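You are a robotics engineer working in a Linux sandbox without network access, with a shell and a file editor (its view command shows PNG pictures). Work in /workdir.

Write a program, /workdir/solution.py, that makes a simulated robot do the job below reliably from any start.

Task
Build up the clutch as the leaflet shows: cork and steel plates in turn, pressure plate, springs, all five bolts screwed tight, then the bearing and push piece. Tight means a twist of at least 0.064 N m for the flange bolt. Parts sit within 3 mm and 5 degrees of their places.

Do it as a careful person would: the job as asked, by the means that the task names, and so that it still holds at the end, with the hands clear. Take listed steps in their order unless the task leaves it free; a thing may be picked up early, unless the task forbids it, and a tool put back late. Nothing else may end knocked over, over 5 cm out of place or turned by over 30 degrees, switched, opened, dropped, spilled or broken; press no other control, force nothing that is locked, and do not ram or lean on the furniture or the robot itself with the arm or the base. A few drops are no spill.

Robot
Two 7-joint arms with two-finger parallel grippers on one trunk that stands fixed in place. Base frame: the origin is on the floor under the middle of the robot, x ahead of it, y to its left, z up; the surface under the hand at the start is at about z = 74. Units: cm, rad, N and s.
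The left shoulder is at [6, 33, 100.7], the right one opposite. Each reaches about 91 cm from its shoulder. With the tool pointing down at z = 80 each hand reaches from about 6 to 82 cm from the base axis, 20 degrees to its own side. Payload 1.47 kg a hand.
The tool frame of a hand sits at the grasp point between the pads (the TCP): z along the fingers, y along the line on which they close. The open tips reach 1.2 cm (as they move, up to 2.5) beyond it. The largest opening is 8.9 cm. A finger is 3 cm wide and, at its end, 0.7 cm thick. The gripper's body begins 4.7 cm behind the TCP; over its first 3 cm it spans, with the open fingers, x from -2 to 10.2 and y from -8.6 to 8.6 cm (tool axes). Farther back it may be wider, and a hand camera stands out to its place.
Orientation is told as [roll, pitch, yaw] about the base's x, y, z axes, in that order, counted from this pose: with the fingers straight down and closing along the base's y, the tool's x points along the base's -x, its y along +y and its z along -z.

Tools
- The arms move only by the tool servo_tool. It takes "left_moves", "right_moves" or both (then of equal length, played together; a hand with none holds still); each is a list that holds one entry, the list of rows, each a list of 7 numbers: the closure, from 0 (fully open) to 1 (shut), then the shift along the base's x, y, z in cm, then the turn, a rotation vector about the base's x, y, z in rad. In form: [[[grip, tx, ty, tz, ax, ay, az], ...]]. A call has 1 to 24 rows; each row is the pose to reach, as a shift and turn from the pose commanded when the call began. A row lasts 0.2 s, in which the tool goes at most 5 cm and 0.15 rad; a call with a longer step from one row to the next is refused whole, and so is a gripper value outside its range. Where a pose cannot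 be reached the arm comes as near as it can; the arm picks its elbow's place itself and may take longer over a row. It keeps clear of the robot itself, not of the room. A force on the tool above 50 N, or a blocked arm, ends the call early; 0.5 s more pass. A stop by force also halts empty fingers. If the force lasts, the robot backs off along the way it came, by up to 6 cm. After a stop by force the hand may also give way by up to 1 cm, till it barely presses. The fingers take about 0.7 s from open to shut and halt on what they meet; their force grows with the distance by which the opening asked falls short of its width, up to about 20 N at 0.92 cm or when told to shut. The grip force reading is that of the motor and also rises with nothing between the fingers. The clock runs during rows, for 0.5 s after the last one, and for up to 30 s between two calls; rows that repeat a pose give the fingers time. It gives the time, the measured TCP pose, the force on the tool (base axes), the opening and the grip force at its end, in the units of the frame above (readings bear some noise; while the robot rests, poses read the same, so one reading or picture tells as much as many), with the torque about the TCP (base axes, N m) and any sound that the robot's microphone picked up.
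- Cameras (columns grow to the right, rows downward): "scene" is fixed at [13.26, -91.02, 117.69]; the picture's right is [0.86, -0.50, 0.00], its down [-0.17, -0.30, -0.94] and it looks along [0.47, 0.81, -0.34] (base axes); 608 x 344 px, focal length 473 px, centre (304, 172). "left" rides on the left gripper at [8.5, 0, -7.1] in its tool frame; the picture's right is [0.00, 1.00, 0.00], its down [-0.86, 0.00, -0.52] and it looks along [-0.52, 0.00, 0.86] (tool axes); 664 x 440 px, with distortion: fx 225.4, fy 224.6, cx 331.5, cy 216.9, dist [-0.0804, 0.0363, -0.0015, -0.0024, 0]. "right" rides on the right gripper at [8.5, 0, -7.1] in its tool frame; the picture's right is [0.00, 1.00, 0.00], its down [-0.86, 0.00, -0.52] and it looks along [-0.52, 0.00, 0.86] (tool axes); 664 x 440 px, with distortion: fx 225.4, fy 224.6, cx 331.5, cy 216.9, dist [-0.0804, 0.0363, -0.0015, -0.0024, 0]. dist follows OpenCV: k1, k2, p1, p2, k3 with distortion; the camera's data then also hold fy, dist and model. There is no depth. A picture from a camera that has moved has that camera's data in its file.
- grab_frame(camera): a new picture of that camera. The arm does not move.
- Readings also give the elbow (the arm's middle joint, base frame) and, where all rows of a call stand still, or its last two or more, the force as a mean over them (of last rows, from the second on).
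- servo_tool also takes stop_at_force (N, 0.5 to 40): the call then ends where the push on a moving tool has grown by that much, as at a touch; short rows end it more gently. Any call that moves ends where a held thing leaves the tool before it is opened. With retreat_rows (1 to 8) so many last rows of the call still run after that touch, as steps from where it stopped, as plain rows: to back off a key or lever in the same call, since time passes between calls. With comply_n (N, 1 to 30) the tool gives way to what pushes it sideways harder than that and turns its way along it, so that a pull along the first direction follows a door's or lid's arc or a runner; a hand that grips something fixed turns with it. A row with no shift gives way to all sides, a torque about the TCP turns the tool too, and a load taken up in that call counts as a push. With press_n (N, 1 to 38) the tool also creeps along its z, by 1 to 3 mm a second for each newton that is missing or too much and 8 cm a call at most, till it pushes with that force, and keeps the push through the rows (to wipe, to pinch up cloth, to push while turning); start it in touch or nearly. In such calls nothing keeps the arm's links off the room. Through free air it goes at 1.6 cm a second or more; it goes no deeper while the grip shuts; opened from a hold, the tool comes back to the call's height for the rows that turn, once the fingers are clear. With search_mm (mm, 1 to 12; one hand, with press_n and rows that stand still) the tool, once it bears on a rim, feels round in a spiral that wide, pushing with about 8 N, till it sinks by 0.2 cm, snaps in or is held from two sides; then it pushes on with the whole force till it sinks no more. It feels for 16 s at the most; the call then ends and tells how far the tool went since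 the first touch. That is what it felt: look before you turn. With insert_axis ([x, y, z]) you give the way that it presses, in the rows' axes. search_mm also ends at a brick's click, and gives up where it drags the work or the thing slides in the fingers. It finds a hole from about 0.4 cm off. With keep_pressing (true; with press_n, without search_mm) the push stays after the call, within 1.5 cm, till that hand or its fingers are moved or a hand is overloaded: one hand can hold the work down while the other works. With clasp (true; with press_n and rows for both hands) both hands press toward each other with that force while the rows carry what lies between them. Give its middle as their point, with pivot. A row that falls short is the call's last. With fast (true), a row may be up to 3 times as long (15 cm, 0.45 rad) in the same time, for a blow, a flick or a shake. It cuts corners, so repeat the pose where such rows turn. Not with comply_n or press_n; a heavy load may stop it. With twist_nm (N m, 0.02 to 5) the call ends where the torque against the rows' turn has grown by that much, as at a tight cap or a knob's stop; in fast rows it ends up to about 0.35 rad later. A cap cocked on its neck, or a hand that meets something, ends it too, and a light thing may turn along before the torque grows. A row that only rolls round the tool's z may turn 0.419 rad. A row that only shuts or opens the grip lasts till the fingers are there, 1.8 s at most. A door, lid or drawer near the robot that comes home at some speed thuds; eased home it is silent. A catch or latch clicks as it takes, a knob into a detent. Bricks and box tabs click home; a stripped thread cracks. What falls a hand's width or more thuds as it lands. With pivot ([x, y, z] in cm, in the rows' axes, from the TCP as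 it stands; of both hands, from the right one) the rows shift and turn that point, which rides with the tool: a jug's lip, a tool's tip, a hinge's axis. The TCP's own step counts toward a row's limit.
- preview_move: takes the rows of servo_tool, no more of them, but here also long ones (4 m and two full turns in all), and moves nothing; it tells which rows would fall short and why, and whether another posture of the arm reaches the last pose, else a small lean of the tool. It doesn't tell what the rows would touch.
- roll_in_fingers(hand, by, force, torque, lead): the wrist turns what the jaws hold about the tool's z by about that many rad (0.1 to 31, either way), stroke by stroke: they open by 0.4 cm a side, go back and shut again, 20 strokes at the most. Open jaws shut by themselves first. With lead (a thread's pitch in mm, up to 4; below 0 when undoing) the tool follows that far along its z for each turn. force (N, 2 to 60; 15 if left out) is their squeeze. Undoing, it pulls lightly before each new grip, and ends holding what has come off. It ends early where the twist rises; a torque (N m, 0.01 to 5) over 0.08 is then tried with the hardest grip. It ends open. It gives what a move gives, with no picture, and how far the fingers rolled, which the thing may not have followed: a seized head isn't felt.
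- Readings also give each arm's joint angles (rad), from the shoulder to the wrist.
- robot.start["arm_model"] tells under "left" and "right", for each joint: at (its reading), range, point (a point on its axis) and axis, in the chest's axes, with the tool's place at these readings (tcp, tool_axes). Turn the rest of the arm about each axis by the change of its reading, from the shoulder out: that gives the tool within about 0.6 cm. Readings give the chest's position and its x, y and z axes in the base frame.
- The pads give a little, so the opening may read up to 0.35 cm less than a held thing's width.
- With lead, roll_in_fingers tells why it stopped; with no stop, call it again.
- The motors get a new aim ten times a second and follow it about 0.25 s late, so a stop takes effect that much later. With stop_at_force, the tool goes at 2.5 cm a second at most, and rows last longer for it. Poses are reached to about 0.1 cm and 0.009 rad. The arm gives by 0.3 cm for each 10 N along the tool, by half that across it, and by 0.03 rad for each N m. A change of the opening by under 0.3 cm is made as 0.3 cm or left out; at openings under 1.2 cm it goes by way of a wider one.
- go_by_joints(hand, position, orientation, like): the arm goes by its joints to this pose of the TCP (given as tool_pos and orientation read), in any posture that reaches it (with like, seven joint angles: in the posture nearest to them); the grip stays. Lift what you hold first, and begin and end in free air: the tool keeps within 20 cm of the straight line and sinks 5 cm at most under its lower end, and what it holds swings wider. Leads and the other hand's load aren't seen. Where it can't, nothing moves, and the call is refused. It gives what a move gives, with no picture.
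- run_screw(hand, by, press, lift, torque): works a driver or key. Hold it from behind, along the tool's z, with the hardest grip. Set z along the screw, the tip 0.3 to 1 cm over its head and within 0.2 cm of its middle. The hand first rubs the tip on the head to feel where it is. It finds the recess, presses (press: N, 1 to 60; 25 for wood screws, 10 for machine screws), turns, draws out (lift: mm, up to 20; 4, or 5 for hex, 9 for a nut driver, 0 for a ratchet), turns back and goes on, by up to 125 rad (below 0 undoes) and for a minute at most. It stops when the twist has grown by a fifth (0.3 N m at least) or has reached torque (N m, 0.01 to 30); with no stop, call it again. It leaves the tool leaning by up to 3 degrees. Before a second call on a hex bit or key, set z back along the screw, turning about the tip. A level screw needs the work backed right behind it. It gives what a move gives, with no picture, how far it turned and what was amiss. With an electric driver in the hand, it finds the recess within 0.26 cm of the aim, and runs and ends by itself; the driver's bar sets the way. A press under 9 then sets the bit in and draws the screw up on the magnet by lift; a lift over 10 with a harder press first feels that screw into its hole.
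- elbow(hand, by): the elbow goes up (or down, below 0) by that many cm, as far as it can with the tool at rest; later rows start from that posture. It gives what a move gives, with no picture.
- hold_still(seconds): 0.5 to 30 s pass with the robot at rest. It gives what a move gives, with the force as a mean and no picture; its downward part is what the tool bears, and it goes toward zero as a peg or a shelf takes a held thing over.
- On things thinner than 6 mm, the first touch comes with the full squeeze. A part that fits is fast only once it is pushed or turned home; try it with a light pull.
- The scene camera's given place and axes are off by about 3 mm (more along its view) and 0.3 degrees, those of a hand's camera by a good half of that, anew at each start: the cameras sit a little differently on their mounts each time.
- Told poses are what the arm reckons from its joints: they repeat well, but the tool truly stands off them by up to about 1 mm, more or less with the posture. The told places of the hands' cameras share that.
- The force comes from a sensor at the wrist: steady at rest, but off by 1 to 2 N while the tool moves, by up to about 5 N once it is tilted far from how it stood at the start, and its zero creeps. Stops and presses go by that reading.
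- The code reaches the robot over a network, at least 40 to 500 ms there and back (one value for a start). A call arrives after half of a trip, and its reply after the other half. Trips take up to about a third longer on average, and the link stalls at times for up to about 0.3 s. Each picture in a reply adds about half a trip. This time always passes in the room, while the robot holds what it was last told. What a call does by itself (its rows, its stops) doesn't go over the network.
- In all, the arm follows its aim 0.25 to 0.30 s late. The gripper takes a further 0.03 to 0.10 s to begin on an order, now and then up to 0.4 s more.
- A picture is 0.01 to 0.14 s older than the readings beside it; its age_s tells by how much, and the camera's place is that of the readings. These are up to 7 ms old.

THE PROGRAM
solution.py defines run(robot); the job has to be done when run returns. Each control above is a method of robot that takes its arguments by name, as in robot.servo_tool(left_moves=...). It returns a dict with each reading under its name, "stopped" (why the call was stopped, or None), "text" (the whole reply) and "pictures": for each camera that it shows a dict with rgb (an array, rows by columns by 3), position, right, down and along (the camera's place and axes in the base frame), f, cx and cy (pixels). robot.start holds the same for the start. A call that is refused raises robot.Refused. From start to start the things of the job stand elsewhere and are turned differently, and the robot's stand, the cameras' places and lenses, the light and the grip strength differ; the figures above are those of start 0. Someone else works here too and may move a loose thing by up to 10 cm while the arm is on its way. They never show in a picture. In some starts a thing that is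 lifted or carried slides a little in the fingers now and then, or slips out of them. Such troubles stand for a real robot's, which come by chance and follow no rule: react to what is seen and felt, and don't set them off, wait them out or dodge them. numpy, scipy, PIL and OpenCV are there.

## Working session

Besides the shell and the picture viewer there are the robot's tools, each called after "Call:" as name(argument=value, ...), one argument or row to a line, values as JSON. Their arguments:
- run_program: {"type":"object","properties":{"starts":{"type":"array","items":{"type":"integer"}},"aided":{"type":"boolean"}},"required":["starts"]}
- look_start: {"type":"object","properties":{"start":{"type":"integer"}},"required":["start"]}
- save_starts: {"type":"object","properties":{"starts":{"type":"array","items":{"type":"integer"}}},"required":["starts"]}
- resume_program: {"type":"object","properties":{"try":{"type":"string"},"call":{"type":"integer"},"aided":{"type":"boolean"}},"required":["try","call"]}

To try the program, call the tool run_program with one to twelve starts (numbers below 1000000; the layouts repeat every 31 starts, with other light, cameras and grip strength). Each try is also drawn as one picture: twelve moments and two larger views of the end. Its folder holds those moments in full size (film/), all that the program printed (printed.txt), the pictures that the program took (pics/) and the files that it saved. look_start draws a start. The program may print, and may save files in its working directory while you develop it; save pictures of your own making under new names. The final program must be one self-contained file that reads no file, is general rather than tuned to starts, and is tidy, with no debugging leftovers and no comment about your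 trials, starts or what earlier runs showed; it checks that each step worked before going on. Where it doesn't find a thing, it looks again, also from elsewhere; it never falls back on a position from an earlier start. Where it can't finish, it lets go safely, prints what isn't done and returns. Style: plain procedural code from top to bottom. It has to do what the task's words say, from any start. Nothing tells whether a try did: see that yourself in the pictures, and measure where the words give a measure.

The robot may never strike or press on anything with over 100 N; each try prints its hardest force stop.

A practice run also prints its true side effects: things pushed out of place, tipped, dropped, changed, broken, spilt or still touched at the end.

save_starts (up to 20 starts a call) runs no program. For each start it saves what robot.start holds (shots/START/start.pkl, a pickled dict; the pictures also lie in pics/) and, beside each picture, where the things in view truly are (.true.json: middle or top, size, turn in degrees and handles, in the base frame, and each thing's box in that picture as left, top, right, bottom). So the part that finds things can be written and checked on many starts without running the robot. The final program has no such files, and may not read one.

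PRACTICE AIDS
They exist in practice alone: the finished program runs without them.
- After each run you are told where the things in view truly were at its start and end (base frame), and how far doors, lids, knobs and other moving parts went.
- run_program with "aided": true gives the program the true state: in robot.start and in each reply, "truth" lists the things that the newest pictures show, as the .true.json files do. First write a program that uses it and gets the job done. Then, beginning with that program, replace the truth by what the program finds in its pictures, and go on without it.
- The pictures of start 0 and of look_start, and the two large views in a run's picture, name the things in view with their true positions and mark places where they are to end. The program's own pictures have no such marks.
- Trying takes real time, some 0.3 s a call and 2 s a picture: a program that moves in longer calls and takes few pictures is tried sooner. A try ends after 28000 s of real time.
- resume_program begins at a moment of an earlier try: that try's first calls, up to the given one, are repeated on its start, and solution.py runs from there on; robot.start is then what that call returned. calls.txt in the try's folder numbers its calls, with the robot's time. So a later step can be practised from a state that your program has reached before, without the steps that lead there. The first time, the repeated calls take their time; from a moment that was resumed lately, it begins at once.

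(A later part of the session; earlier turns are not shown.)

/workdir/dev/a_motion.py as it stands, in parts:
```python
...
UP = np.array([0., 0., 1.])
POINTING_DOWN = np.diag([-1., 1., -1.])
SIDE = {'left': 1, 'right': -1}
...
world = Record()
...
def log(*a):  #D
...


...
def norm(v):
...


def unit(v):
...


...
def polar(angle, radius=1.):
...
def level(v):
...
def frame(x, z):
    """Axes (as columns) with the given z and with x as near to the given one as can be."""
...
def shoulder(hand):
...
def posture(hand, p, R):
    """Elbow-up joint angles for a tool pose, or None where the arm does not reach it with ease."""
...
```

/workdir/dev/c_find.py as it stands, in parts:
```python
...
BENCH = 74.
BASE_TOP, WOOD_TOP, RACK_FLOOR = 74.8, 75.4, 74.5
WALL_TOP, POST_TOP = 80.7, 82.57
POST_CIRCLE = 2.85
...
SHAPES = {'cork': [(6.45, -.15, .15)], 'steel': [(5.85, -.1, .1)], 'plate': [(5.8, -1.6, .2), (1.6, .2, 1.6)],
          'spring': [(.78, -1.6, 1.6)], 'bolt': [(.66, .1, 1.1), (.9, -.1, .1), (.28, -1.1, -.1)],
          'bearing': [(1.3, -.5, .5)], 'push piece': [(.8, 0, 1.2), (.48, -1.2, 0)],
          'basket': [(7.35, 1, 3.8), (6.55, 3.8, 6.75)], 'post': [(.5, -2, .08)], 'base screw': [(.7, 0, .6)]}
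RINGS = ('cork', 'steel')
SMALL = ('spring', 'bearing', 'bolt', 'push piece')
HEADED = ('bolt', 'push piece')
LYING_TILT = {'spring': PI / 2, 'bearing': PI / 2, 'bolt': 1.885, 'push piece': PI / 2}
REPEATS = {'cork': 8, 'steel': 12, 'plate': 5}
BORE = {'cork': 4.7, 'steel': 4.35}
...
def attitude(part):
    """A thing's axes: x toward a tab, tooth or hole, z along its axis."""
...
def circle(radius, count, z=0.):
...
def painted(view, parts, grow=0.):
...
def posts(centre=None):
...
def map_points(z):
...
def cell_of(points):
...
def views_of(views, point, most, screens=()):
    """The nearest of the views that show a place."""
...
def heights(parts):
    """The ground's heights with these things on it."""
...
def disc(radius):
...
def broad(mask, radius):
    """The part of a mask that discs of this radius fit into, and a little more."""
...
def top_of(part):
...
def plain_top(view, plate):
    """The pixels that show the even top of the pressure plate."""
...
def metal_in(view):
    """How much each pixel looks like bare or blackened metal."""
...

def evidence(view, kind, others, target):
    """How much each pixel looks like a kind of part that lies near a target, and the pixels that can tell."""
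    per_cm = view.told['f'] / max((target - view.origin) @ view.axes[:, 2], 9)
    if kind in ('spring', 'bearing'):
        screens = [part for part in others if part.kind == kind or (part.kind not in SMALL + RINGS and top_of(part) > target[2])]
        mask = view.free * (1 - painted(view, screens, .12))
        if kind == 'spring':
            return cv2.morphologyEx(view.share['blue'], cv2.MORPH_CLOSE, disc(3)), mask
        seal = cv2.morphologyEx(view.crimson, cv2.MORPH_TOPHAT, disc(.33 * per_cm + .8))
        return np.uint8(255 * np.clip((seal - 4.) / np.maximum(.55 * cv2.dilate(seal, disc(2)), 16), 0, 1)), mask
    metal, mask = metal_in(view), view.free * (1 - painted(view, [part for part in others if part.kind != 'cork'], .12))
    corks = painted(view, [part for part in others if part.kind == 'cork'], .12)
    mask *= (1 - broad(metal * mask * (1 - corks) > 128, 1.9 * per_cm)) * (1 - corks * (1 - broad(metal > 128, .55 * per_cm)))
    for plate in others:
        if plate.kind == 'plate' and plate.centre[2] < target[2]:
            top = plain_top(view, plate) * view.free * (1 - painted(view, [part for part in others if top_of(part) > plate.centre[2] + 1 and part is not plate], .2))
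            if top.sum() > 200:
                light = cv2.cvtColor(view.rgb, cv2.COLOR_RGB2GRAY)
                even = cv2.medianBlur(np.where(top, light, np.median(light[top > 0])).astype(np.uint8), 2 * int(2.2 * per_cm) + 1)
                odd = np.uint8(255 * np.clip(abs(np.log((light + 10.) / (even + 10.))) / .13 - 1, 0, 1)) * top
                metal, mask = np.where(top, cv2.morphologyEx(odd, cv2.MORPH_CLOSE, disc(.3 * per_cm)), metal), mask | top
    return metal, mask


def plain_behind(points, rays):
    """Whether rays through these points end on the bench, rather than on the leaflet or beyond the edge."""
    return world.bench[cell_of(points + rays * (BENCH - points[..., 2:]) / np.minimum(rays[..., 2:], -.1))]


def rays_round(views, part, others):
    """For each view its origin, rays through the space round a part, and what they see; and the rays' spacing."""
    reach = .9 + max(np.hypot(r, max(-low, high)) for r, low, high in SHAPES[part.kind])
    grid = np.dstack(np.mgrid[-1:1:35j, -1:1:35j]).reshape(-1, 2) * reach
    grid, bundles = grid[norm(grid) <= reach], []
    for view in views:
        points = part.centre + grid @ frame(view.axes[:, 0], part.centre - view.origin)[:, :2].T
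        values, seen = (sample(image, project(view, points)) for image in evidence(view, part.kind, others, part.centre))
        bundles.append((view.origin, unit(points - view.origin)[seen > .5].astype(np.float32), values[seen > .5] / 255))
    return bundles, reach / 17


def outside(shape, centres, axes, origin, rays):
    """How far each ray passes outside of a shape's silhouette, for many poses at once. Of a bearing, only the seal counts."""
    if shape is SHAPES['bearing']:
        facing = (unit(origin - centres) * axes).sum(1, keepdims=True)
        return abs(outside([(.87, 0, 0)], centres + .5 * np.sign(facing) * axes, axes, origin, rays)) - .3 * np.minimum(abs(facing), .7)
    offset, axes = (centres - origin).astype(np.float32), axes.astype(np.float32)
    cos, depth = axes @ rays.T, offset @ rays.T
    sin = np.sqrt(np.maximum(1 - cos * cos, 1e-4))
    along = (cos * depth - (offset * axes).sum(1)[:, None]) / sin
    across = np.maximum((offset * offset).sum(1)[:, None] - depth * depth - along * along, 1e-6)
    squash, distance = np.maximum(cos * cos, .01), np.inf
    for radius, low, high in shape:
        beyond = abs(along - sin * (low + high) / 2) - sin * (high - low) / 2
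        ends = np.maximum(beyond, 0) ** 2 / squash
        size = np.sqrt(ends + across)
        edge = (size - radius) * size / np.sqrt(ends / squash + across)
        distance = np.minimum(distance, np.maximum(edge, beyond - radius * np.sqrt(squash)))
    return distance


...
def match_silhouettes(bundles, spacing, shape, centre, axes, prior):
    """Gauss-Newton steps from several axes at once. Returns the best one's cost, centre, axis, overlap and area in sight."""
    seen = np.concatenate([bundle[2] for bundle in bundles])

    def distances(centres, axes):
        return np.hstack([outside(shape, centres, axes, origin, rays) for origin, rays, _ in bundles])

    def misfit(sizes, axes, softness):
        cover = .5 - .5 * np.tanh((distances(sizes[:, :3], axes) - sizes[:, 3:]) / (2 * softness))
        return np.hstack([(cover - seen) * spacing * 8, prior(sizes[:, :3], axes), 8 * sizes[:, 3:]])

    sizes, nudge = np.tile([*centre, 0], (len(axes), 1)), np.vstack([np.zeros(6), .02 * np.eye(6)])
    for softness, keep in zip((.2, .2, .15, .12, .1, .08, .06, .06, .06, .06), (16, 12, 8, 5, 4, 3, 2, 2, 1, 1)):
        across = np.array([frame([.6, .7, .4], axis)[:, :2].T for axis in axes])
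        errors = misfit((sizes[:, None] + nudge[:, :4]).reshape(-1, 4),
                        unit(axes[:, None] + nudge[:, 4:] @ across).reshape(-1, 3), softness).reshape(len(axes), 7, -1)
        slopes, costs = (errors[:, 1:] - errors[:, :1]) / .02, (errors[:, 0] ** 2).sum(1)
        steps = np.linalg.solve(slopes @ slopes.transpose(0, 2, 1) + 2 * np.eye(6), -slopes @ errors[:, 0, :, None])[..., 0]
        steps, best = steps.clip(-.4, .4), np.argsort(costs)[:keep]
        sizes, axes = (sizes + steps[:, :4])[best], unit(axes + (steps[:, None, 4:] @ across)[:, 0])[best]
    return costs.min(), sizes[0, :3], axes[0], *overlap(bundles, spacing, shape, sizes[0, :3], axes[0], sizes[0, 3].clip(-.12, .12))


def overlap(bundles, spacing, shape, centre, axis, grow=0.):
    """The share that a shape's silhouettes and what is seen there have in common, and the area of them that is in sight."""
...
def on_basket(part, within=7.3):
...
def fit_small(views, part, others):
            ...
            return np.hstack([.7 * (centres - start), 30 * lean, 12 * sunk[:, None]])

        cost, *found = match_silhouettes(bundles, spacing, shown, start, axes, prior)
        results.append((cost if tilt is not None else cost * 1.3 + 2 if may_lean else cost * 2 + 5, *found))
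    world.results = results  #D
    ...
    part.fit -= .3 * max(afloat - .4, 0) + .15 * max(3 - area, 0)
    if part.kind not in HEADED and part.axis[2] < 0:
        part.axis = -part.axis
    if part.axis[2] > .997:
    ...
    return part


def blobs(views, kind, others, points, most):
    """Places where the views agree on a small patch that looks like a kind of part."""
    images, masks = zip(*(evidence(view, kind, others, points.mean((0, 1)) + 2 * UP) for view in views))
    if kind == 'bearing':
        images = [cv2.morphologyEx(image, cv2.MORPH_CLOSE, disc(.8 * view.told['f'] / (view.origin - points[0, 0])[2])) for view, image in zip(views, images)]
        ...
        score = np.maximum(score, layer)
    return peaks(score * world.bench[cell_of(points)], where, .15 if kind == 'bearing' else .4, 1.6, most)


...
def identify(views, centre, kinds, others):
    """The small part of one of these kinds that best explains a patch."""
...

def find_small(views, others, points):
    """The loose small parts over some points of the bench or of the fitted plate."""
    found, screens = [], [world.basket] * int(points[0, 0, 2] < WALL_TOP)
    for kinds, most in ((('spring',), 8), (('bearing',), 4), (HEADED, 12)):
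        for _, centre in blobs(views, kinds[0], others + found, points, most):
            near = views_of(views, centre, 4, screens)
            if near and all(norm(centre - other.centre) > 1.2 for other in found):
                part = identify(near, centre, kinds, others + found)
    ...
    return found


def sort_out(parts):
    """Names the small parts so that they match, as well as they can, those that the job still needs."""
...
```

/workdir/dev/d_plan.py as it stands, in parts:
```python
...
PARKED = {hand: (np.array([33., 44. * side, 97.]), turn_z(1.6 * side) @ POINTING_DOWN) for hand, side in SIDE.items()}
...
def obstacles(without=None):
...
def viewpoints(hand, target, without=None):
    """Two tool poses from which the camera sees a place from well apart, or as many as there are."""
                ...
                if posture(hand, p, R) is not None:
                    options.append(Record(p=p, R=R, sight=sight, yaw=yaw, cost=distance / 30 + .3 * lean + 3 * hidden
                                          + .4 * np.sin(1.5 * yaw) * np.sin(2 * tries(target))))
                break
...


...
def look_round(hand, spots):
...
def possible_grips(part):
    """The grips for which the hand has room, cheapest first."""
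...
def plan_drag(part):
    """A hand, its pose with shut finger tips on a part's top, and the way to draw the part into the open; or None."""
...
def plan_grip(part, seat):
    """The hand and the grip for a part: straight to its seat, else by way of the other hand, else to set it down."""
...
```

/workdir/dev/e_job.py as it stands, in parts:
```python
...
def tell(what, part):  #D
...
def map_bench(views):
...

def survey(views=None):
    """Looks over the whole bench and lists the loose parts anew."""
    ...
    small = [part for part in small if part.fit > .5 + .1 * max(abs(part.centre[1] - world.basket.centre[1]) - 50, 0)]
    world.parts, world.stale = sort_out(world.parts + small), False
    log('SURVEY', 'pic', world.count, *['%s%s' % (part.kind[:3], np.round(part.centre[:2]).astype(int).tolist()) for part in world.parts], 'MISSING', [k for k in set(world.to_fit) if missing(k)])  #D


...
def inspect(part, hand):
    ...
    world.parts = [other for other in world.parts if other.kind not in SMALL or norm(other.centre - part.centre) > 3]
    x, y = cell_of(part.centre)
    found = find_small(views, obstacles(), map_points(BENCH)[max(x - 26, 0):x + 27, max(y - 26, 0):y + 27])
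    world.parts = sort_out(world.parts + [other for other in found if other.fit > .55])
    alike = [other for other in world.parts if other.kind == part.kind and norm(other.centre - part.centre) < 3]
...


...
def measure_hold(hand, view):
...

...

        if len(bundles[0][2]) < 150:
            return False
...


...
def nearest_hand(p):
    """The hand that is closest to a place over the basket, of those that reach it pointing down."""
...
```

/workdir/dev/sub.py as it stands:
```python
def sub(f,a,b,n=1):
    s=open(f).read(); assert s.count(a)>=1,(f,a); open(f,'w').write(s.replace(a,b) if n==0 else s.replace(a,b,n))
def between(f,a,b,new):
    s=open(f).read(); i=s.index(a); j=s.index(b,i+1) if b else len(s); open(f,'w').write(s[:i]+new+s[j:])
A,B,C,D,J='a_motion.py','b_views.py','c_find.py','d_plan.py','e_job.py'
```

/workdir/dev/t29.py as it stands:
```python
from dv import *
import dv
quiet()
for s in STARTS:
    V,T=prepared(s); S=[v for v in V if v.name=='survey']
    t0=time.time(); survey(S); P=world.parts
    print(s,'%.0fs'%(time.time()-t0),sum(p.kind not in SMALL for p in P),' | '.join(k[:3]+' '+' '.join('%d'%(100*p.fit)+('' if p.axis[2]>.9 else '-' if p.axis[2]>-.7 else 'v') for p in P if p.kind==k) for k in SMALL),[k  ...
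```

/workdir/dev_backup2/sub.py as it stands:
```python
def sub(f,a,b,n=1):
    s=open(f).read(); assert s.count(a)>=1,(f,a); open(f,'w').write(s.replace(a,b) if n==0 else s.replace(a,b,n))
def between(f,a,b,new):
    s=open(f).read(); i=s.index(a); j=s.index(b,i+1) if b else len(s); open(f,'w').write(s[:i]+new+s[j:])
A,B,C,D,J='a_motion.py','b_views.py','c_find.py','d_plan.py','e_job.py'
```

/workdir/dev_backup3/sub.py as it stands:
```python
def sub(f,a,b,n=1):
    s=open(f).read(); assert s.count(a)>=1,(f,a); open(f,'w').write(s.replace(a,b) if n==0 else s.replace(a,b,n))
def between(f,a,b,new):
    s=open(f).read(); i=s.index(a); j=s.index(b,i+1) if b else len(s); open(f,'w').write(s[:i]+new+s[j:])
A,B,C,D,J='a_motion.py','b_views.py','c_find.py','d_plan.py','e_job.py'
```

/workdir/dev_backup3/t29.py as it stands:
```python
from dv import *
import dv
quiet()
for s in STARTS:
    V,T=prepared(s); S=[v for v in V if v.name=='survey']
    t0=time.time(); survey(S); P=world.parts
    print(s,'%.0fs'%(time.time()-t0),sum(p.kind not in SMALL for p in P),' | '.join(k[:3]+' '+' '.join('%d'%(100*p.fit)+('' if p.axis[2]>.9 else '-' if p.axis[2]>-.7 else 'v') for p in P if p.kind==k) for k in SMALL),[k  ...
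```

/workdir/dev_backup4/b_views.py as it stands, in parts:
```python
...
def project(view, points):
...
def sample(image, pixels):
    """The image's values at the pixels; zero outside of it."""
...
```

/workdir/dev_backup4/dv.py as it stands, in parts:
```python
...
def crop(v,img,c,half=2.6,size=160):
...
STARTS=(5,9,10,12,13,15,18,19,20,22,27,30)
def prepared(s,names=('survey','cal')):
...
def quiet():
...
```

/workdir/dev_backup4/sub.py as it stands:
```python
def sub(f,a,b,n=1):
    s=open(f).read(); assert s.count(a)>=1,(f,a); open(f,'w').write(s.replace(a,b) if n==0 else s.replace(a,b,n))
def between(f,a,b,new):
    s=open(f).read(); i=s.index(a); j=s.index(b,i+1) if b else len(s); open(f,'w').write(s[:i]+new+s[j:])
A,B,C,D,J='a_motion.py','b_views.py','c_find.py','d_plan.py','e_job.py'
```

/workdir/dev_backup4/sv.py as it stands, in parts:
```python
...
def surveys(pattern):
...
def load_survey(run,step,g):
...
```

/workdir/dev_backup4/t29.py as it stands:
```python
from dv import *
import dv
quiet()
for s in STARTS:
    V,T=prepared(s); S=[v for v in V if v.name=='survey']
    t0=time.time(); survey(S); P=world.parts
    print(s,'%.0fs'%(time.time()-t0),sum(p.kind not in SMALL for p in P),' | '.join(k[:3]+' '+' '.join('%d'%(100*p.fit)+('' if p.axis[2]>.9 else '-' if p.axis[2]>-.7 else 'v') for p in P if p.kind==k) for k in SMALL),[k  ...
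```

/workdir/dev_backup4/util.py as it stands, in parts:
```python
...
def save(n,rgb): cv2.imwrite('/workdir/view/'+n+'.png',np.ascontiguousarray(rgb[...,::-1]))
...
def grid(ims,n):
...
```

```bash
cd /workdir/dev; python - <<'E'
from sub import *
sub(C,"WALL_TOP, POST_TOP = 80.7, 82.57","WALL_TOP, PLATE_TOP, POST_TOP = 80.7, 80.9, 82.57")
sub(C,'''def find_small(views, others, points):''','''def points_round(place):
    """The map's points near a place: at the fitted plate's height if the place is up there, else at the bench's."""
    x, y = cell_of(place)
    return map_points(PLATE_TOP if place[2] > WALL_TOP else BENCH)[max(x - 26, 0):x + 27, max(y - 26, 0):y + 27]


def find_small(views, others, points):''')
sub(J,"""    x, y = cell_of(part.centre)
    found = find_small(views, obstacles(), map_points(BENCH)[max(x - 26, 0):x + 27, max(y - 26, 0):y + 27])
""","""    found = find_small(views, obstacles(), points_round(part.centre))
""")
sub(J,"""    world.parts, world.stale = sort_out(world.parts + small), False
""","""    world.parts = sort_out(world.parts + small)
    if 'plate' not in world.to_fit and any(map(missing, SMALL)):
        world.parts = sort_out(world.parts + search_plate())
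    world.stale = False
""")
sub(J,"def survey(views=None):",'''def search_plate():
    """The loose small parts that lie on the fitted pressure plate."""
    middle = level(world.basket.centre) + UP * PLATE_TOP
    hand = nearest_hand(middle + 8 * UP)
    views = look_round(hand, viewpoints(hand, middle + polar(2.4 * world.surveys, 2))[1])
    found = find_small(views, obstacles(), points_round(middle)) if views else []
    seats = np.vstack([posts(), middle])
    for part in found: tell(' on plate', part)  #D
    return [part for part in found if part.fit > .55 and on_basket(part) and (part.axis[2] < .9 or norm(level(seats - part.centre)).min() > .6)]


def survey(views=None):''')
sub(D,"""                    options.append(Record(p=p, R=R, sight=sight, yaw=yaw, cost=distance / 30 + .3 * lean + 3 * hidden
""","""                    edge_on = max(.6 - abs(sight @ without.axis), 0) if without and without.kind == 'bearing' else 0
                    options.append(Record(p=p, R=R, sight=sight, yaw=yaw, cost=distance / 30 + .3 * lean + 3 * hidden + 3 * edge_on
""")
E
cat > t37.py <<'E'
from sv import *
def at(run,step,first):
    g=[x for x in surveys(run) if x[2][0]>=first][0]
    V,T=load_survey(run,g[1],g[2]); world.surveys=1
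    m=V[-1].meta; world.offset=m['offset'] if isinstance(m['offset'],dict) else world.offset
    for h in SIDE:
        p,R=PARKED[h]; world.readings.update({h+'_tool_pos':p,h+'_orientation':Rotation.from_matrix(R@POINTING_DOWN).as_euler('xyz'),h+'_finger_gap':3.,h+'_joint angles':posture(h,p,R)})
    global search_plate
    import dv; dv.search_plate=lambda:[]
    survey(V); world.failed_grips=[]; world.tried_at=[]
    return V,T
if __name__=='__main__':
    V,T=at('021_start14',12,170)
    part=min(world.parts,key=lambda p:norm(p.centre-[76.2,2.6,74.8])); print(part.kind,part.centre,part.axis)
    t0=time.time(); print(plan_grip(part,posts()[4]),time.time()-t0); t0=time.time(); print(plan_drag(part),time.time()-t0)
    V,T=at('021_start6',17,220)
    part=max(world.parts,key=lambda p:p.centre[0]); print(part.kind,part.centre,part.axis)
    t0=time.time(); print(plan_grip(part,posts()[4]),time.time()-t0); t0=time.time(); print(plan_drag(part),time.time()-t0)
    print([viewpoints(h,part.centre,part)[0] for h in SIDE])
E
export OMP_NUM_THREADS=1; python t37.py & python t29.py; wait
```

```text
SURVEY pic 0 spr[76, 3] bea[81, 17] bea[49, -3] bol[86, -37] bol[69, -6] bol[47, -4] pus[77, -14] bol[42, 1] bol[69, -18] MISSING []
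spring [76.13  2.7  74.73] [-0.08  1.    0.02]
None 0.42299938201904297
('left', array([76.61,  3.05, 78.29]), array([[-0.92, -0.26,  0.29],
       [-0.25,  0.97,  0.08],
       [-0.3 ,  0.  , -0.96]]), array([1.41, 1.41, 0.  ])) 0.021724224090576172
SURVEY pic 0 bea[49, 29] bol[95, -30] pus[77, -4] MISSING []
bolt [ 95.09 -29.65  74.95] [-0.93 -0.22 -0.31]
None 0.44612646102905273
None 0.14734315872192383
[99, np.float64(1.9645173756770655)]
5 8s 8 spr 86- 85 85 86 77- | bea 92 65 53 | bol 78- 79 76 79 79 | pus 71 [] 1
9 9s 8 spr 75- 86 83 80 75 | bea 75 | bol 73- 73- 75- 64 60 79 50- | pus 59 [] 1
10 8s 8 spr 86 86 85 82 82 | bea 85- | bol 76- 71- 75 67 72 | pus 63 [] 1
12 9s 8 spr 84 81 82 79 85 | bea  | bol 60v 77- 62- 64 58 | pus 67 ['bearing'] 2
13 7s 8 spr 85 80 87 85 82 | bea 52 | bol 74 77- 75- 69v 73 51- | pus 57 [] 1
15 10s 8 spr 77- 88 80 86 79- | bea 81 54 57 | bol 79 69 75- 59- 77 | pus 63 [] 1
18 7s 8 spr 86 77- 87 83 73- | bea  | bol 77 75- 74v 67- 79 | pus 65 ['bearing'] 1
19 9s 8 spr 84 87- 86 86 84 | bea  | bol 64- 80 77- 74- 63- 50- | pus 69 ['bearing'] 1
20 8s 8 spr 84 78 83 87 79 | bea 75 51 51 | bol 71- 74- 76- 70 72- | pus 67 [] 2
22 10s 8 spr 86 83 77- 80 84 | bea 87 54 | bol 77- 78- 77 71 74 | pus 76 [] 1
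27 10s 8 spr 84 82- 80- 86- 79 | bea 85 61 52 52 | bol 77- 63- 76- 75- 80- | pus 77 [] 1
30 10s 8 spr 85- 87- 83- 87 79- | bea 90 51 | bol 79- 73- 74- 62v 80 | pus 75 [] 1
```

```bash
cd /workdir/dev; cat > t38.py <<'E'
from dv import *
quiet(); rows=[]
for s in (12,13,18,19):
    V,T=prepared(s); S=[v for v in V if v.name=='survey']; map_bench(S)
    t=[t for t in T if t['kind']=='bearing'][0]; c=np.array(t['centre'])
    near=views_of(S,c,4,[world.basket]); p=identify(near,c,('bearing',),obstacles())
    print(s,c,t['tilt'],t['yaw'],len(near),'fit',p.fit,p.centre-c,p.axis,[(round(v,2),(q-c).round(1).tolist()) for v,q in blobs(S,'bearing',obstacles(),map_points(BENCH),8) if norm(q-c)<4],[round(v,2) for v,q in blobs(S,'bearing',obstacles(),map_points(BENCH),8)])
    row=[]
    for v in (near+[None]*4)[:4]:
        if v is None: row+=[np.zeros((160,160,3),np.uint8)]*2; continue
        im=crop(v,v.rgb,c); e=evidence(v,'bearing',obstacles(),c)[0]
        row+=[np.clip(im*(110/max(im.mean(),40)),0,255).astype(np.uint8),crop(v,np.dstack([e]*3),c)]
    rows+=row
save('a',grid(rows,8))
E
export OMP_NUM_THREADS=1; python t38.py; python pics.py 021_start6 231 232 -f >/dev/null; cp ../view/a.png ../view/b.png;  python t38.py >/dev/null
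```

```text
12 [66.9 -7.5 75.3] 116 -149.0 4 fit 0.7613773505650906 [-0.04  0.07 -0.  ] [-0.94 -0.    0.35] [(0.79, [-0.9, 0.0, -0.6]), (0.58, [-2.7, 0.5, -0.6])] [0.79, 0.67, 0.61, 0.58, 0.55, 0.53, 0.42, 0.27]
13 [64.4 16.1 75.3] 90 106.0 4 fit 0.10724123278577619 [ 0.04 -0.04  0.12] [-0.95 -0.31  0.01] [(0.28, [0.1, 0.1, -0.6])] [0.65, 0.61, 0.6, 0.56, 0.45, 0.39, 0.32, 0.28]
18 [37.6 10.4 75.3] 90 63.0 2 fit 0.21883418831733287 [ 0.07 -0.36 -0.04] [-0.89  0.45  0.01] [(0.44, [0.1, -0.4, -0.6])] [0.65, 0.61, 0.61, 0.44, 0.43, 0.42, 0.35, 0.34]
19 [77.   8.8 75.2] 49 -76.0 4 fit 0.09348729773600495 [-0.09  0.08  0.03] [0.77 0.02 0.63] [(0.34, [0.0, -0.3, 1.6])] [0.65, 0.63, 0.6, 0.54, 0.4, 0.38, 0.34, 0.3]
```

View /workdir/view/a.png

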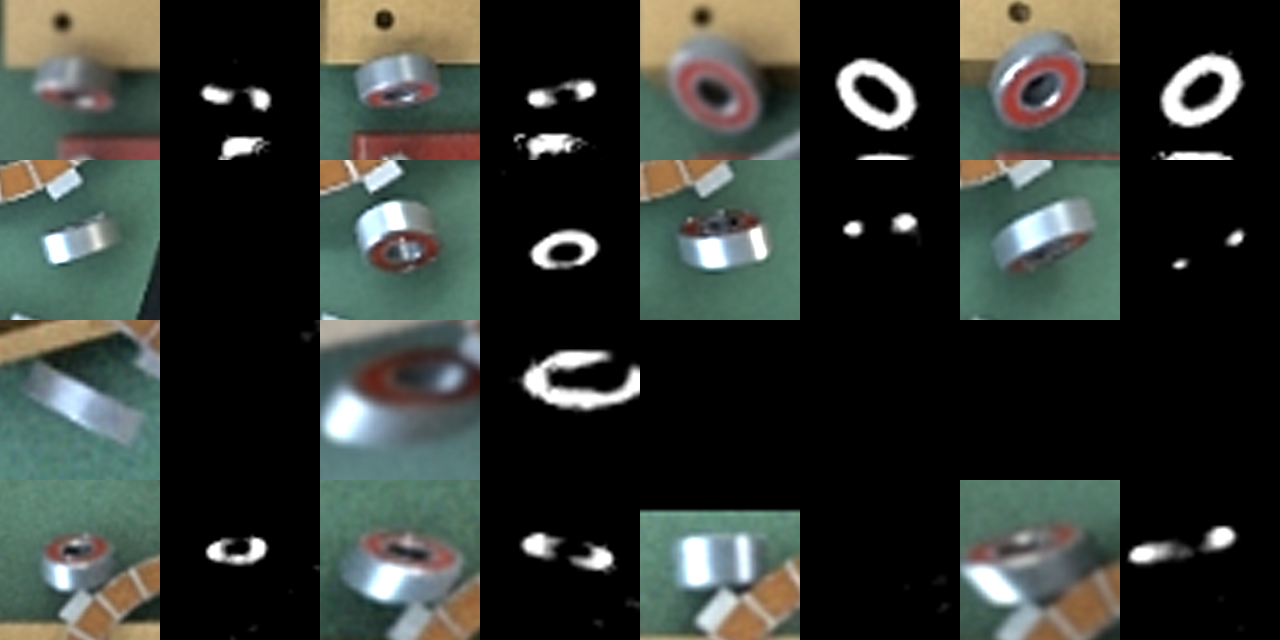

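View /workdir/view/b.png

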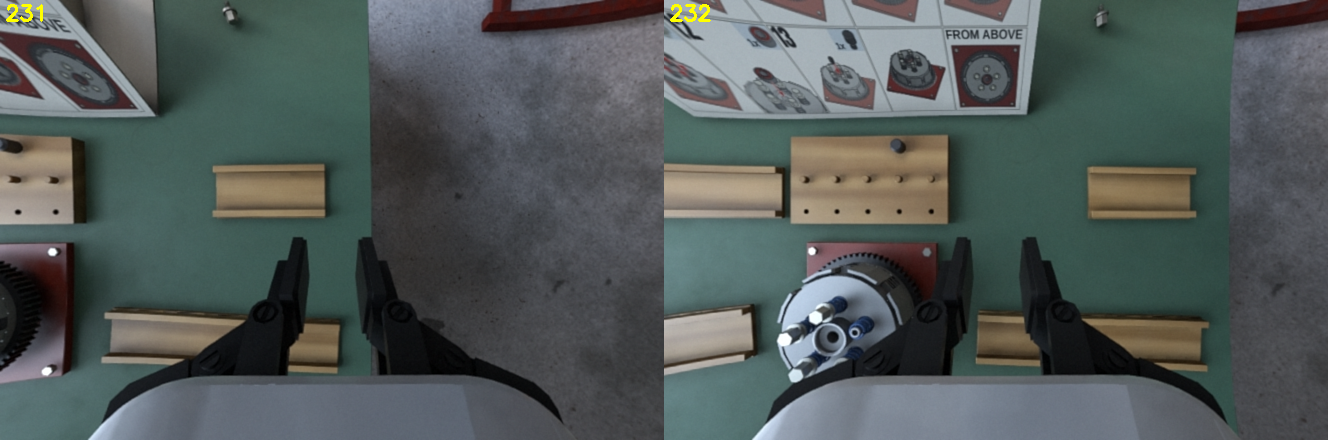

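```bash
cd /workdir/dev; python - <<'E'
from sub import *
between(C,"def overlap(","def on_basket",'''def overlap(bundles, spacing, shape, centre, axis, grow=0.):
    """The share that a shape's silhouettes and what is seen there have in common, and the area of them that is in sight."""
    seal = shape is SHAPES['bearing']
    common, union, area = 0, .3 / spacing ** 2 / (1 + 2 * seal), 0
    for origin, rays, seen in bundles:
        if not seal or abs(unit(origin - centre) @ axis) > .35:
            distance = outside(shape, centre[None], axis[None], origin, rays)[0] - grow
            common, area = common + seen[distance < 0].sum(), area + np.sum(distance < 0) * spacing ** 2
            union += np.maximum(distance < 0, seen)[distance < (.3 if seal else 1)].sum()
    return float(common / union) * (1 + .2 * seal), area * (1 + 1.5 * seal)


''')
E
cat > t39.py <<'E'
from dv import *
from sv import *
import multiprocessing as mp
quiet(); cv2.setNumThreads(1)
def race(views,p):
    pts=circle(1.2,24)@attitude(p).T+p.centre
    return [int(sample(v.share['grey'],project(v,pts)).mean()/2.55) for v in views]
def one(s):
    V,T=prepared(s); S=[v for v in V if v.name=='survey']; map_bench(S); out=[]
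    t=[t for t in T if t['kind']=='bearing'][0]; c=np.array(t['centre'])
    for v,q in blobs(S,'bearing',obstacles(),map_points(BENCH),12):
        near=views_of(S,q,4,[world.basket])
        if not near: continue
        p=identify(near,q,('bearing',),obstacles()); true=norm(p.centre-c)<1
        if true or p.fit>.4 or norm(q-c)<2: out.append('%s b%.2f f%.2f t%d %s %s'%('TRUE e%.2f/%d'%(norm(p.centre-c),min(t['tilt'],180-t['tilt'])) if true else 'x',v,p.fit,np.degrees(np.arccos(p.axis[2])),race(near,p),'' if true else (p.centre-world.basket.centre).round(0).astype(int).tolist()))
    return '%d '%s+' | '.join(out).replace(', ',' ')
with mp.Pool(2) as pool:
    for l in pool.imap(one,STARTS): print(l)
E
export OMP_NUM_THREADS=1; python t39.py
```

```text
5 TRUE e0.04/0 b1.00 f0.91 t0 [57 44 55 41]  | x b0.65 f0.66 t14 [6 11 25 0] [7 7 1] | x b0.60 f0.48 t0 [20 28 20 19] [-8 7 0] | x b0.57 f0.54 t0 [11 12 17 39] [7 -7 1] | x b0.30 f0.59 t87 [16 32 18 12] [14 30 2]
9 TRUE e0.06/0 b0.94 f0.74 t0 [38 49 92 68]  | x b0.69 f0.41 t89 [19 35] [-8 8 2] | x b0.57 f0.45 t0 [17 9 35 23] [7 -7 0] | x b0.56 f0.54 t0 [14 8 20 18] [-7 -7 1] | x b0.31 f0.60 t83 [44 49 96 43] [-2 -14 1] | TRUE e0.53/0 b0.21 f0.53 t34 [23 94 64 55] 
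10 TRUE e0.05/31 b0.97 f0.85 t30 [66 81 52 76]  | x b0.66 f0.50 t0 [13 26 21] [-7 7 1] | x b0.61 f0.50 t0 [7 12 43] [-7 -7 0] | x b0.55 f0.53 t0 [55 58] [-7 0 2] | x b0.55 f0.43 t89 [18 41 2 8] [7 8 1] | TRUE e0.04/31 b0.29 f0.87 t29 [69 80 51 75]  | x b0.26 f0.25 t88 [41 44 13 11] [16 32 2]
12 TRUE e0.63/64 b0.79 f0.33 t0 [70 58 41 34]  | x b0.67 f0.57 t0 [10 17 10] [-7 7 0] | x b0.61 f0.54 t0 [9 20 36] [-7 -7 1] | x b0.55 f0.46 t0 [16 19 39 19] [7 -7 0]
13 x b0.65 f0.58 t0 [20 5 10] [-7 7 1] | x b0.61 f0.55 t8 [7 11 53 1] [7 7 1] | x b0.60 f0.50 t35 [3 1 22] [-7 -7 1] | x b0.56 f0.44 t88 [25 34 11 22] [8 -8 1] | x b0.32 f0.48 t72 [38 37] [-1 -8 4] | TRUE e0.11/90 b0.28 f0.40 t89 [93 78 85 95] 
15 TRUE e0.09/0 b1.00 f0.81 t0 [80 55 59]  | x b0.61 f0.48 t88 [23 36 33 18] [8 8 1] | x b0.61 f0.55 t0 [11 22 13 16] [-7 7 1] | x b0.53 f0.57 t0 [11 10 11 24] [-7 -7 1] | x b0.53 f0.45 t0 [13 22 27 8] [7 -7 1] | TRUE e0.11/0 b0.51 f0.76 t5 [77 54 61] 
18 x b0.65 f0.51 t0 [12 22 23] [-7 7 0] | x b0.61 f0.55 t0 [11 17 41] [-7 -7 1] | TRUE e0.37/90 b0.44 f0.53 t89 [91 69] 
19 x b0.65 f0.51 t0 [8 18 12] [-7 7 0] | x b0.63 f0.51 t0 [18 17 47] [-7 -7 1] | x b0.54 f0.43 t0 [25 15 32 16] [7 -7 0] | x b0.34 f-0.45 t89 [28 33 36] [21 24 3]
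20 TRUE e0.16/0 b0.96 f0.76 t0 [53 66]  | x b0.71 f0.63 t0 [10 12 6] [-7 7 1] | x b0.66 f0.52 t0 [9 19 35 28] [7 -7 1] | x b0.65 f0.51 t0 [9 9 35] [-7 -7 1] | x b0.64 f0.46 t89 [15 21 32 36] [8 8 2]
22 TRUE e0.06/0 b1.00 f0.86 t0 [54 57 51]  | x b0.69 f0.60 t0 [15 23 18] [-7 7 0] | x b0.63 f0.50 t0 [12 13 35] [-7 -7 0]
27 TRUE e0.15/0 b0.99 f0.85 t0 [54 49 49]  | x b0.68 f0.62 t0 [25 6 33] [7 -8 0] | x b0.64 f0.63 t0 [10 7] [-7 -7 1] | x b0.59 f0.53 t0 [10 16 13 21] [-7 7 1] | x b0.32 f-0.45 t89 [26 26 33] [17 17 2]
30 TRUE e0.12/0 b1.00 f0.89 t0 [63 64 64]  | x b0.66 f0.52 t0 [13 34 10 26] [7 8 0] | x b0.64 f0.49 t0 [10 20 23 16] [-7 7 0] | x b0.57 f0.55 t0 [12 47 19 27] [-7 -7 0]
```

```bash
cd /workdir/dev; grep -n "bundles\|outside(" *_*.py | grep -v "^x_\|^t[0-9]" | cut -c1-200; python - <<'E'
from sub import *
between(C,"def evidence(","def plain_behind",'''def evidence(view, cue, others, target):
    """How much each pixel near a target looks like a spring, a bearing's seal or metal, and the pixels that can tell."""
    per_cm = view.told['f'] / max((target - view.origin) @ view.axes[:, 2], 9)
    if cue != 'metal':
        alike = 'spring' if cue == 'blue' else 'bearing'
        screens = [part for part in others if part.kind == alike or (part.kind not in SMALL + RINGS and top_of(part) > target[2])]
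        mask = view.free * (1 - painted(view, screens, .12))
        if cue == 'blue':
            return cv2.morphologyEx(view.share['blue'], cv2.MORPH_CLOSE, disc(3)), mask
        seal = cv2.morphologyEx(view.crimson, cv2.MORPH_TOPHAT, disc(.33 * per_cm + .8))
        return np.uint8(255 * np.clip((seal - 4.) / np.maximum(.55 * cv2.dilate(seal, disc(2)), 16), 0, 1)), mask
    metal, mask = metal_in(view), view.free * (1 - painted(view, [part for part in others if part.kind != 'cork'], .12))
    corks = painted(view, [part for part in others if part.kind == 'cork'], .12)
    mask *= (1 - broad(metal * mask * (1 - corks) > 128, 1.9 * per_cm)) * (1 - corks * (1 - broad(metal > 128, .55 * per_cm)))
    for plate in others:
        if plate.kind == 'plate' and plate.centre[2] < target[2]:
            taller = [part for part in others if top_of(part) > plate.centre[2] + 1 and part is not plate]
            top = plain_top(view, plate) * view.free * (1 - painted(view, taller, .2))
            if top.sum() > 200:
                light = cv2.cvtColor(view.rgb, cv2.COLOR_RGB2GRAY)
                even = cv2.medianBlur(np.where(top, light, np.median(light[top > 0])).astype(np.uint8), 2 * int(2.2 * per_cm) + 1)
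                odd = np.uint8(255 * np.clip(abs(np.log((light + 10.) / (even + 10.))) / .13 - 1, 0, 1)) * top
                metal, mask = np.where(top, cv2.morphologyEx(odd, cv2.MORPH_CLOSE, disc(.3 * per_cm)), metal), mask | top
    return metal, mask


''')
between(C,"def rays_round(","    offset, axes = (centres - origin)",'''def rays_round(views, part, others):
    """For each view and cue, a bundle of rays through the space round a part with what they see; and the rays' spacing."""
    reach = .9 + max(np.hypot(r, max(-low, high)) for r, low, high in SHAPES[part.kind])
    grid = np.dstack(np.mgrid[-1:1:35j, -1:1:35j]).reshape(-1, 2) * reach
    grid, bundles = grid[norm(grid) <= reach], []
    for view, cue in product(views, CUES[part.kind]):
        points = part.centre + grid @ frame(view.axes[:, 0], part.centre - view.origin)[:, :2].T
        values, clear = (sample(image, project(view, points)) for image in evidence(view, cue, others, part.centre))
        rays = unit(points - view.origin).astype(np.float32)
        bundles.append(Record(cue=cue, origin=view.origin, rays=rays[clear > .5], seen=values[clear > .5] / 255))
    return bundles, reach / 17


def outside(shape, centres, axes, bundle):
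    """How far each ray passes outside of what a shape shows of the bundle's cue, for many poses at once."""
    if bundle.cue != 'seal':
        return off_silhouette(shape, centres, axes, bundle.origin, bundle.rays)
    facing = (unit(bundle.origin - centres) * axes).sum(1, keepdims=True)
    off_seal = off_silhouette([(.87, 0, 0)], centres + .5 * np.sign(facing) * axes, axes, bundle.origin, bundle.rays)
    return abs(off_seal) - .3 * np.minimum(abs(facing), .7) + np.maximum(.3 - abs(facing), 0)


def off_silhouette(shape, centres, axes, origin, rays):
''')
sub(C,"np.concatenate([bundle[2] for bundle in bundles])","np.concatenate([bundle.seen for bundle in bundles])")
sub(C,"outside(shape, centres, axes, origin, rays) for origin, rays, _ in bundles]","outside(shape, centres, axes, bundle) for bundle in bundles]")
between(C,"def overlap(","def on_basket",'''def overlap(bundles, spacing, shape, centre, axis, grow=0.):
    """The share that a shape's silhouettes and what is seen there have in common, and the area of them that is in sight."""
    common, union, area = 0, .3 / spacing ** 2, 0
    for bundle in bundles:
        distance = outside(shape, centre[None], axis[None], bundle)[0] - grow
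        common, area = common + bundle.seen[distance < 0].sum(), area + np.sum(distance < 0) * spacing ** 2
        union += np.maximum(distance < 0, bundle.seen)[distance < (.3 if bundle.cue == 'seal' else 1)].sum()
    return float(common / union), area


''')
sub(C,"HEADED = ('bolt', 'push piece')\n","HEADED = ('bolt', 'push piece')\nCUES = {'spring': ['blue'], 'bearing': ['seal', 'metal'], 'bolt': ['metal'], 'push piece': ['metal']}\n")
sub(C,'''def blobs(views, kind, others, points, most):
    """Places where the views agree on a small patch that looks like a kind of part."""
    images, masks = zip(*(evidence(view, kind, others, points.mean((0, 1)) + 2 * UP) for view in views))
    if kind == 'bearing':''','''def blobs(views, cue, others, points, most):
    """Places where the views agree on a small patch with a cue."""
    images, masks = zip(*(evidence(view, cue, others, points.mean((0, 1)) + 2 * UP) for view in views))
    if cue == 'seal':''')
sub(C,".15 if kind == 'bearing' else .4",".15 if cue == 'seal' else .4")
sub(C,"""    for kinds, most in ((('spring',), 8), (('bearing',), 4), (HEADED, 12)):
        for _, centre in blobs(views, kinds[0], others + found, points, most):
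            near = views_of(views, centre, 4, screens)
            if near and""","""    for cue, most in (('blue', 8), ('seal', 6), ('metal', 12)):
        for _, centre in blobs(views, cue, others + found, points, most):
            settled = any(part.kind == 'bearing' and part.fit > .6 for part in others + found)
            kinds = [kind for kind in SMALL if cue in CUES[kind] and not (kind == 'bearing' and settled)]
            near = views_of(views, centre, 4, screens)
            if kinds and near and""")
sub(J,"len(bundles[0][2]) < 150","len(bundles[0].rays) < 150")
E
sed -i "s/blobs(S,'bearing'/blobs(S,'seal'/" t39.py; export OMP_NUM_THREADS=1; python t39.py
```

```text
c_find.py:470:    grid, bundles = grid[norm(grid) <= reach], []
c_find.py:474:        bundles.append((view.origin, unit(points - view.origin)[seen > .5].astype(np.float32), values[seen > .5] / 255))
c_find.py:475:    return bundles, reach / 17
c_find.py:478:def outside(shape, centres, axes, origin, rays):
c_find.py:482:        return abs(outside([(.87, 0, 0)], centres + .5 * np.sign(facing) * axes, axes, origin, rays)) - .3 * np.minimum(abs(facing), .7)
c_find.py:503:def match_silhouettes(bundles, spacing, shape, centre, axes, prior):
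c_find.py:505:    seen = np.concatenate([bundle[2] for bundle in bundles])
c_find.py:508:        return np.hstack([outside(shape, centres, axes, origin, rays) for origin, rays, _ in bundles])
c_find.py:523:    return costs.min(), sizes[0, :3], axes[0], *overlap(bundles, spacing, shape, sizes[0, :3], axes[0], sizes[0, 3].clip(-.12, .12))
c_find.py:526:def overlap(bundles, spacing, shape, centre, axis, grow=0.):
c_find.py:530:    for origin, rays, seen in bundles:
c_find.py:532:            distance = outside(shape, centre[None], axis[None], origin, rays)[0] - grow
c_find.py:549:    bundles, spacing = rays_round(views, part, others)
c_find.py:566:        cost, *found = match_silhouettes(bundles, spacing, shown, start, axes, prior)
e_job.py:129:        bundles, spacing = rays_round(views[-1:], part, others)
e_job.py:131:        common, area = overlap(bundles, spacing, shape, part.centre, part.axis)
e_job.py:251:        bundles, spacing = rays_round([view], part, obstacles())
e_job.py:256:        if len(bundles[0][2]) < 150:
e_job.py:259:        _, part.centre, axis_found, part.fit, _ = match_silhouettes(bundles, spacing, SHAPES[held.kind], part.centre, swings, prior)
5 TRUE e0.06/0 b1.00 f0.78 t0 [57 47 56 41]  | TRUE e0.13/0 b0.32 f0.64 t0 [53 28 48 43]  | TRUE e0.08/0 b0.30 f0.78 t0 [56 51 57 44] 
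9 TRUE e0.09/0 b0.94 f0.61 t0 [43 52 93 70]  | TRUE e0.38/0 b0.31 f0.36 t89 [39 40 87 60]  | TRUE e0.21/0 b0.21 f0.63 t0 [45 90 40 78] 
10 TRUE e0.04/31 b0.97 f0.78 t32 [66 80 52 76]  | x b0.55 f0.48 t0 [43 28 31 34] [8 -10 1] | TRUE e0.08/31 b0.29 f0.82 t31 [64 82 52 76]  | TRUE e0.08/31 b0.26 f0.80 t31 [67 81 51 76] 
12 TRUE e0.14/64 b0.79 f0.78 t62 [84 78 51 53]  | TRUE e0.26/64 b0.24 f0.71 t87 [83 73 30 31] 
13 TRUE e0.13/90 b0.28 f0.78 t89 [93 79 88 96]  | TRUE e0.13/90 b0.22 f0.80 t89 [93 79 89 96] 
15 TRUE e0.10/0 b1.00 f0.76 t0 [81 55 60]  | TRUE e0.11/0 b0.51 f0.76 t0 [81 55 60]  | TRUE e0.80/0 b0.31 f0.58 t86 [56 49 39]  | x b0.25 f0.70 t89 [90 81 81 66] [2 -8 2]
18 TRUE e0.22/90 b0.44 f0.63 t89 [94 70]  | x b0.42 f0.77 t87 [65 92] [-1 -10 1] | x b0.34 f0.50 t0 [21 45 36 42] [9 -8 1]
19 TRUE e0.16/49 b0.34 f0.67 t47 [78 73 86] 
20 TRUE e0.13/0 b0.96 f0.71 t0 [54 67]  | x b0.66 f0.52 t88 [80 64 65 63] [7 -9 1] | TRUE e0.36/0 b0.31 f0.60 t0 [52 58] 
22 TRUE e0.05/0 b1.00 f0.79 t0 [54 59 51]  | TRUE e0.88/0 b0.41 f0.55 t0 [19 64]  | TRUE e0.59/0 b0.39 f0.58 t0 [56 32 43] 
27 TRUE e0.15/0 b0.99 f0.75 t0 [55 50 49]  | x b0.55 f0.61 t89 [92 58] [0 9 2] | TRUE e0.13/0 b0.47 f0.75 t0 [54 49 50]  | x b0.35 f0.42 t0 [48 10] [0 9 2] | TRUE e0.20/0 b0.32 f0.76 t0 [56 49 48] 
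30 TRUE e0.10/0 b1.00 f0.79 t0 [62 68 65]  | TRUE e0.61/0 b0.43 f0.61 t89 [58 75]  | x b0.24 f0.43 t0 [22 22] [-1 -10 1]
```

```bash
cd /workdir/dev; cat > t40.py <<'E'
from dv import *
from sv import *
import multiprocessing as mp
quiet(); cv2.setNumThreads(1)
def one(s):
    V,T=prepared(s); S=[v for v in V if v.name=='survey']; map_bench(S); out=[]; ims=[]
    t=[t for t in T if t['kind']=='bearing'][0]; c=np.array(t['centre']); done=False
    for v,q in blobs(S,'seal',obstacles(),map_points(BENCH),12):
        near=views_of(S,q,4,[world.basket])
        if not near: continue
        p=identify(near,q,('bearing',),obstacles()); true=norm(p.centre-c)<1
        if (true and not done) or (p.fit>.45 and not true):
            done|=true
            B,sp=rays_round(near,p,obstacles()); sh=[overlap([b for b in B if b.cue==cue],sp,SHAPES['bearing'],p.centre,p.axis)[0] for cue in ('seal','metal')]
            out.append('%s f%.2f seal%.2f met%.2f'%('TRUE' if true else 'x',p.fit,*sh))
            if not true: ims+=[crop(v,v.rgb,p.centre) for v in (near*2)[:2]]
    return '%d '%s+' | '.join(out).replace(', ',' '),ims
I=[]
with mp.Pool(2) as pool:
    for l,ims in pool.imap(one,(10,12,13,15,18,19,20,27)): print(l); I+=ims
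save('a',grid(I,8))
E
export OMP_NUM_THREADS=1; python t40.py
```

```text
10 TRUE f0.78 seal0.66 met0.78 | x f0.48 seal0.03 met0.45
12 TRUE f0.78 seal0.57 met0.83
13 TRUE f0.78 seal0.41 met0.83
15 TRUE f0.76 seal0.66 met0.78 | x f0.70 seal0.00 met0.61
18 TRUE f0.63 seal0.48 met0.63 | x f0.77 seal0.00 met0.66 | x f0.50 seal0.02 met0.49
19 TRUE f0.67 seal0.32 met0.73
20 TRUE f0.71 seal0.60 met0.73 | x f0.52 seal0.06 met0.53
27 TRUE f0.75 seal0.67 met0.71 | x f0.61 seal0.00 met0.49
```

```bash
cd /workdir/dev; python - <<'E'
from sub import *
sub(C,"""    if part.kind not in HEADED and part.axis[2] < 0:
""","""    if part.kind == 'bearing':
        seal, _ = overlap([bundle for bundle in bundles if bundle.cue == 'seal'], spacing, shape, part.centre, part.axis)
        part.fit -= 1.7 * max(.2 - seal, 0)
    if part.kind not in HEADED and part.axis[2] < 0:
""")
E
cat > t41.py <<'E'
from t37 import *
V,T=at('021_start6',17,220)
part=max(world.parts,key=lambda p:p.centre[0]); print(part.kind,part.centre,part.axis,world.basket.centre)
t=heights(obstacles(part)); x,y=cell_of(part.centre)
print((t[x-64:x+20:6,y-30:y+40:5]-74).round(0).astype(int))
G=possible_grips(part); print(len(G),sorted({round(float(np.arccos(-g.R[2,2])),2) for g in G}))
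d=[(norm(g.p-20*g.R[:,2]-shoulder('right')),np.arccos(-g.R[2,2]),g) for g in G]; d.sort(key=lambda a:a[0])
for a,l,g in d[:8]: print(round(a,1),round(l,2),g.R[:,0].round(2),g.rise,posture('right',g.p,g.R))
print(world.arms['right']['range'])
E
export OMP_NUM_THREADS=1; python t41.py & python t29.py; wait
```

```text
SURVEY pic 0 bol[95, -30] pus[77, -4] MISSING ['bearing']
bolt [ 95.09 -29.65  74.95] [-0.93 -0.22 -0.31] [56.42  0.05 74.  ]
[[0 0 0 0 0 0 0 0 0 0 0 0 0 0]
 [0 0 0 0 0 0 0 0 0 0 0 0 0 0]
 [0 0 0 0 0 0 0 0 0 0 0 0 0 0]
 [0 0 0 0 0 0 0 0 0 0 0 0 0 0]
 [0 0 0 0 0 0 0 0 0 0 0 0 0 0]
 [0 0 0 0 0 0 0 0 0 0 0 0 0 0]
 [0 0 0 0 0 0 0 0 0 0 0 0 0 0]
 [0 0 0 0 0 0 0 0 0 0 0 0 0 0]
 [0 0 0 0 0 0 0 0 0 0 0 0 0 0]
 [0 0 0 0 0 0 0 0 0 0 0 0 0 0]
 [0 0 0 0 0 0 0 0 0 0 0 0 0 0]
 [0 0 0 0 0 0 0 0 0 0 0 0 0 0]
 [0 0 0 0 0 0 0 0 0 0 0 0 0 0]
 [0 0 0 0 2 2 2 2 2 2 2 2 2 3]]
860 [0.0, 0.1, 0.2, 0.3, 0.4, 0.5, 0.62, 0.8, 0.95, 1.1]
71.5 1.1 [ 0.45 -0.01  0.89] 0 None
71.9 1.1 [0.44 0.1  0.89] 0 None
72.8 0.95 [ 0.58 -0.02  0.81] 0 None
73.1 0.95 [0.57 0.13 0.81] 0 None
73.8 0.95 [ 0.56 -0.17  0.81] 0 None
73.8 0.95 [ 0.56 -0.17  0.81] 0 None
73.8 0.95 [ 0.56 -0.17  0.81] 0 None
73.9 1.1 [0.4  0.21 0.89] 0 None
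[[-3.05433, 3.05433], [-2.02458, 2.05949], [-3.05433, 3.05433], [-0.05236, 3.15905], [-3.05433, 3.05433], [-1.65806, 3.10669], [-3.05433, 3.05433]]
5 10s 8 spr 86- 85 85 86 77- | bea 78 | bol 78- 79 76 79 79 | pus 71 [] 1
9 9s 8 spr 75- 86 83 80 75 | bea 60 | bol 73- 73- 75- 64 60 79 50- | pus 59 [] 1
10 9s 8 spr 86 86 85 82 82 | bea 78- | bol 76- 71- 75 67 72 | pus 63 [] 1
12 8s 8 spr 84 81 82 79 85 | bea 78- | bol 77- 62- 64 58 | pus 67 ['bolt'] 2
13 10s 8 spr 85 80 87 85 82 | bea 77- | bol 74 77- 75- 73 51- | pus 57 [] 1
15 8s 8 spr 77- 88 80 86 79- | bea 76 | bol 79 69 75- 59- 77 | pus 63 [] 1
18 8s 8 spr 86 77- 87 83 73- | bea 63- | bol 77 75- 74v 67- 79 | pus 65 [] 1
19 8s 8 spr 84 87- 86 86 84 | bea 67- | bol 80 77- 74- 63- 50- | pus 69 [] 1
20 8s 8 spr 84 78 83 87 79 | bea 71 | bol 74- 76- 67- 70 72- | pus 66 [] 2
22 8s 8 spr 86 83 77- 80 84 | bea 78 | bol 77- 78- 77 71 74 | pus 76 [] 1
27 8s 8 spr 84 82- 80- 86- 79 | bea 75 | bol 77- 63- 76- 75- 79- | pus 77 [] 1
30 7s 8 spr 85- 87- 83- 87 79- | bea 78 | bol 79- 73- 74- 62v 80 | pus 75 [] 1
```

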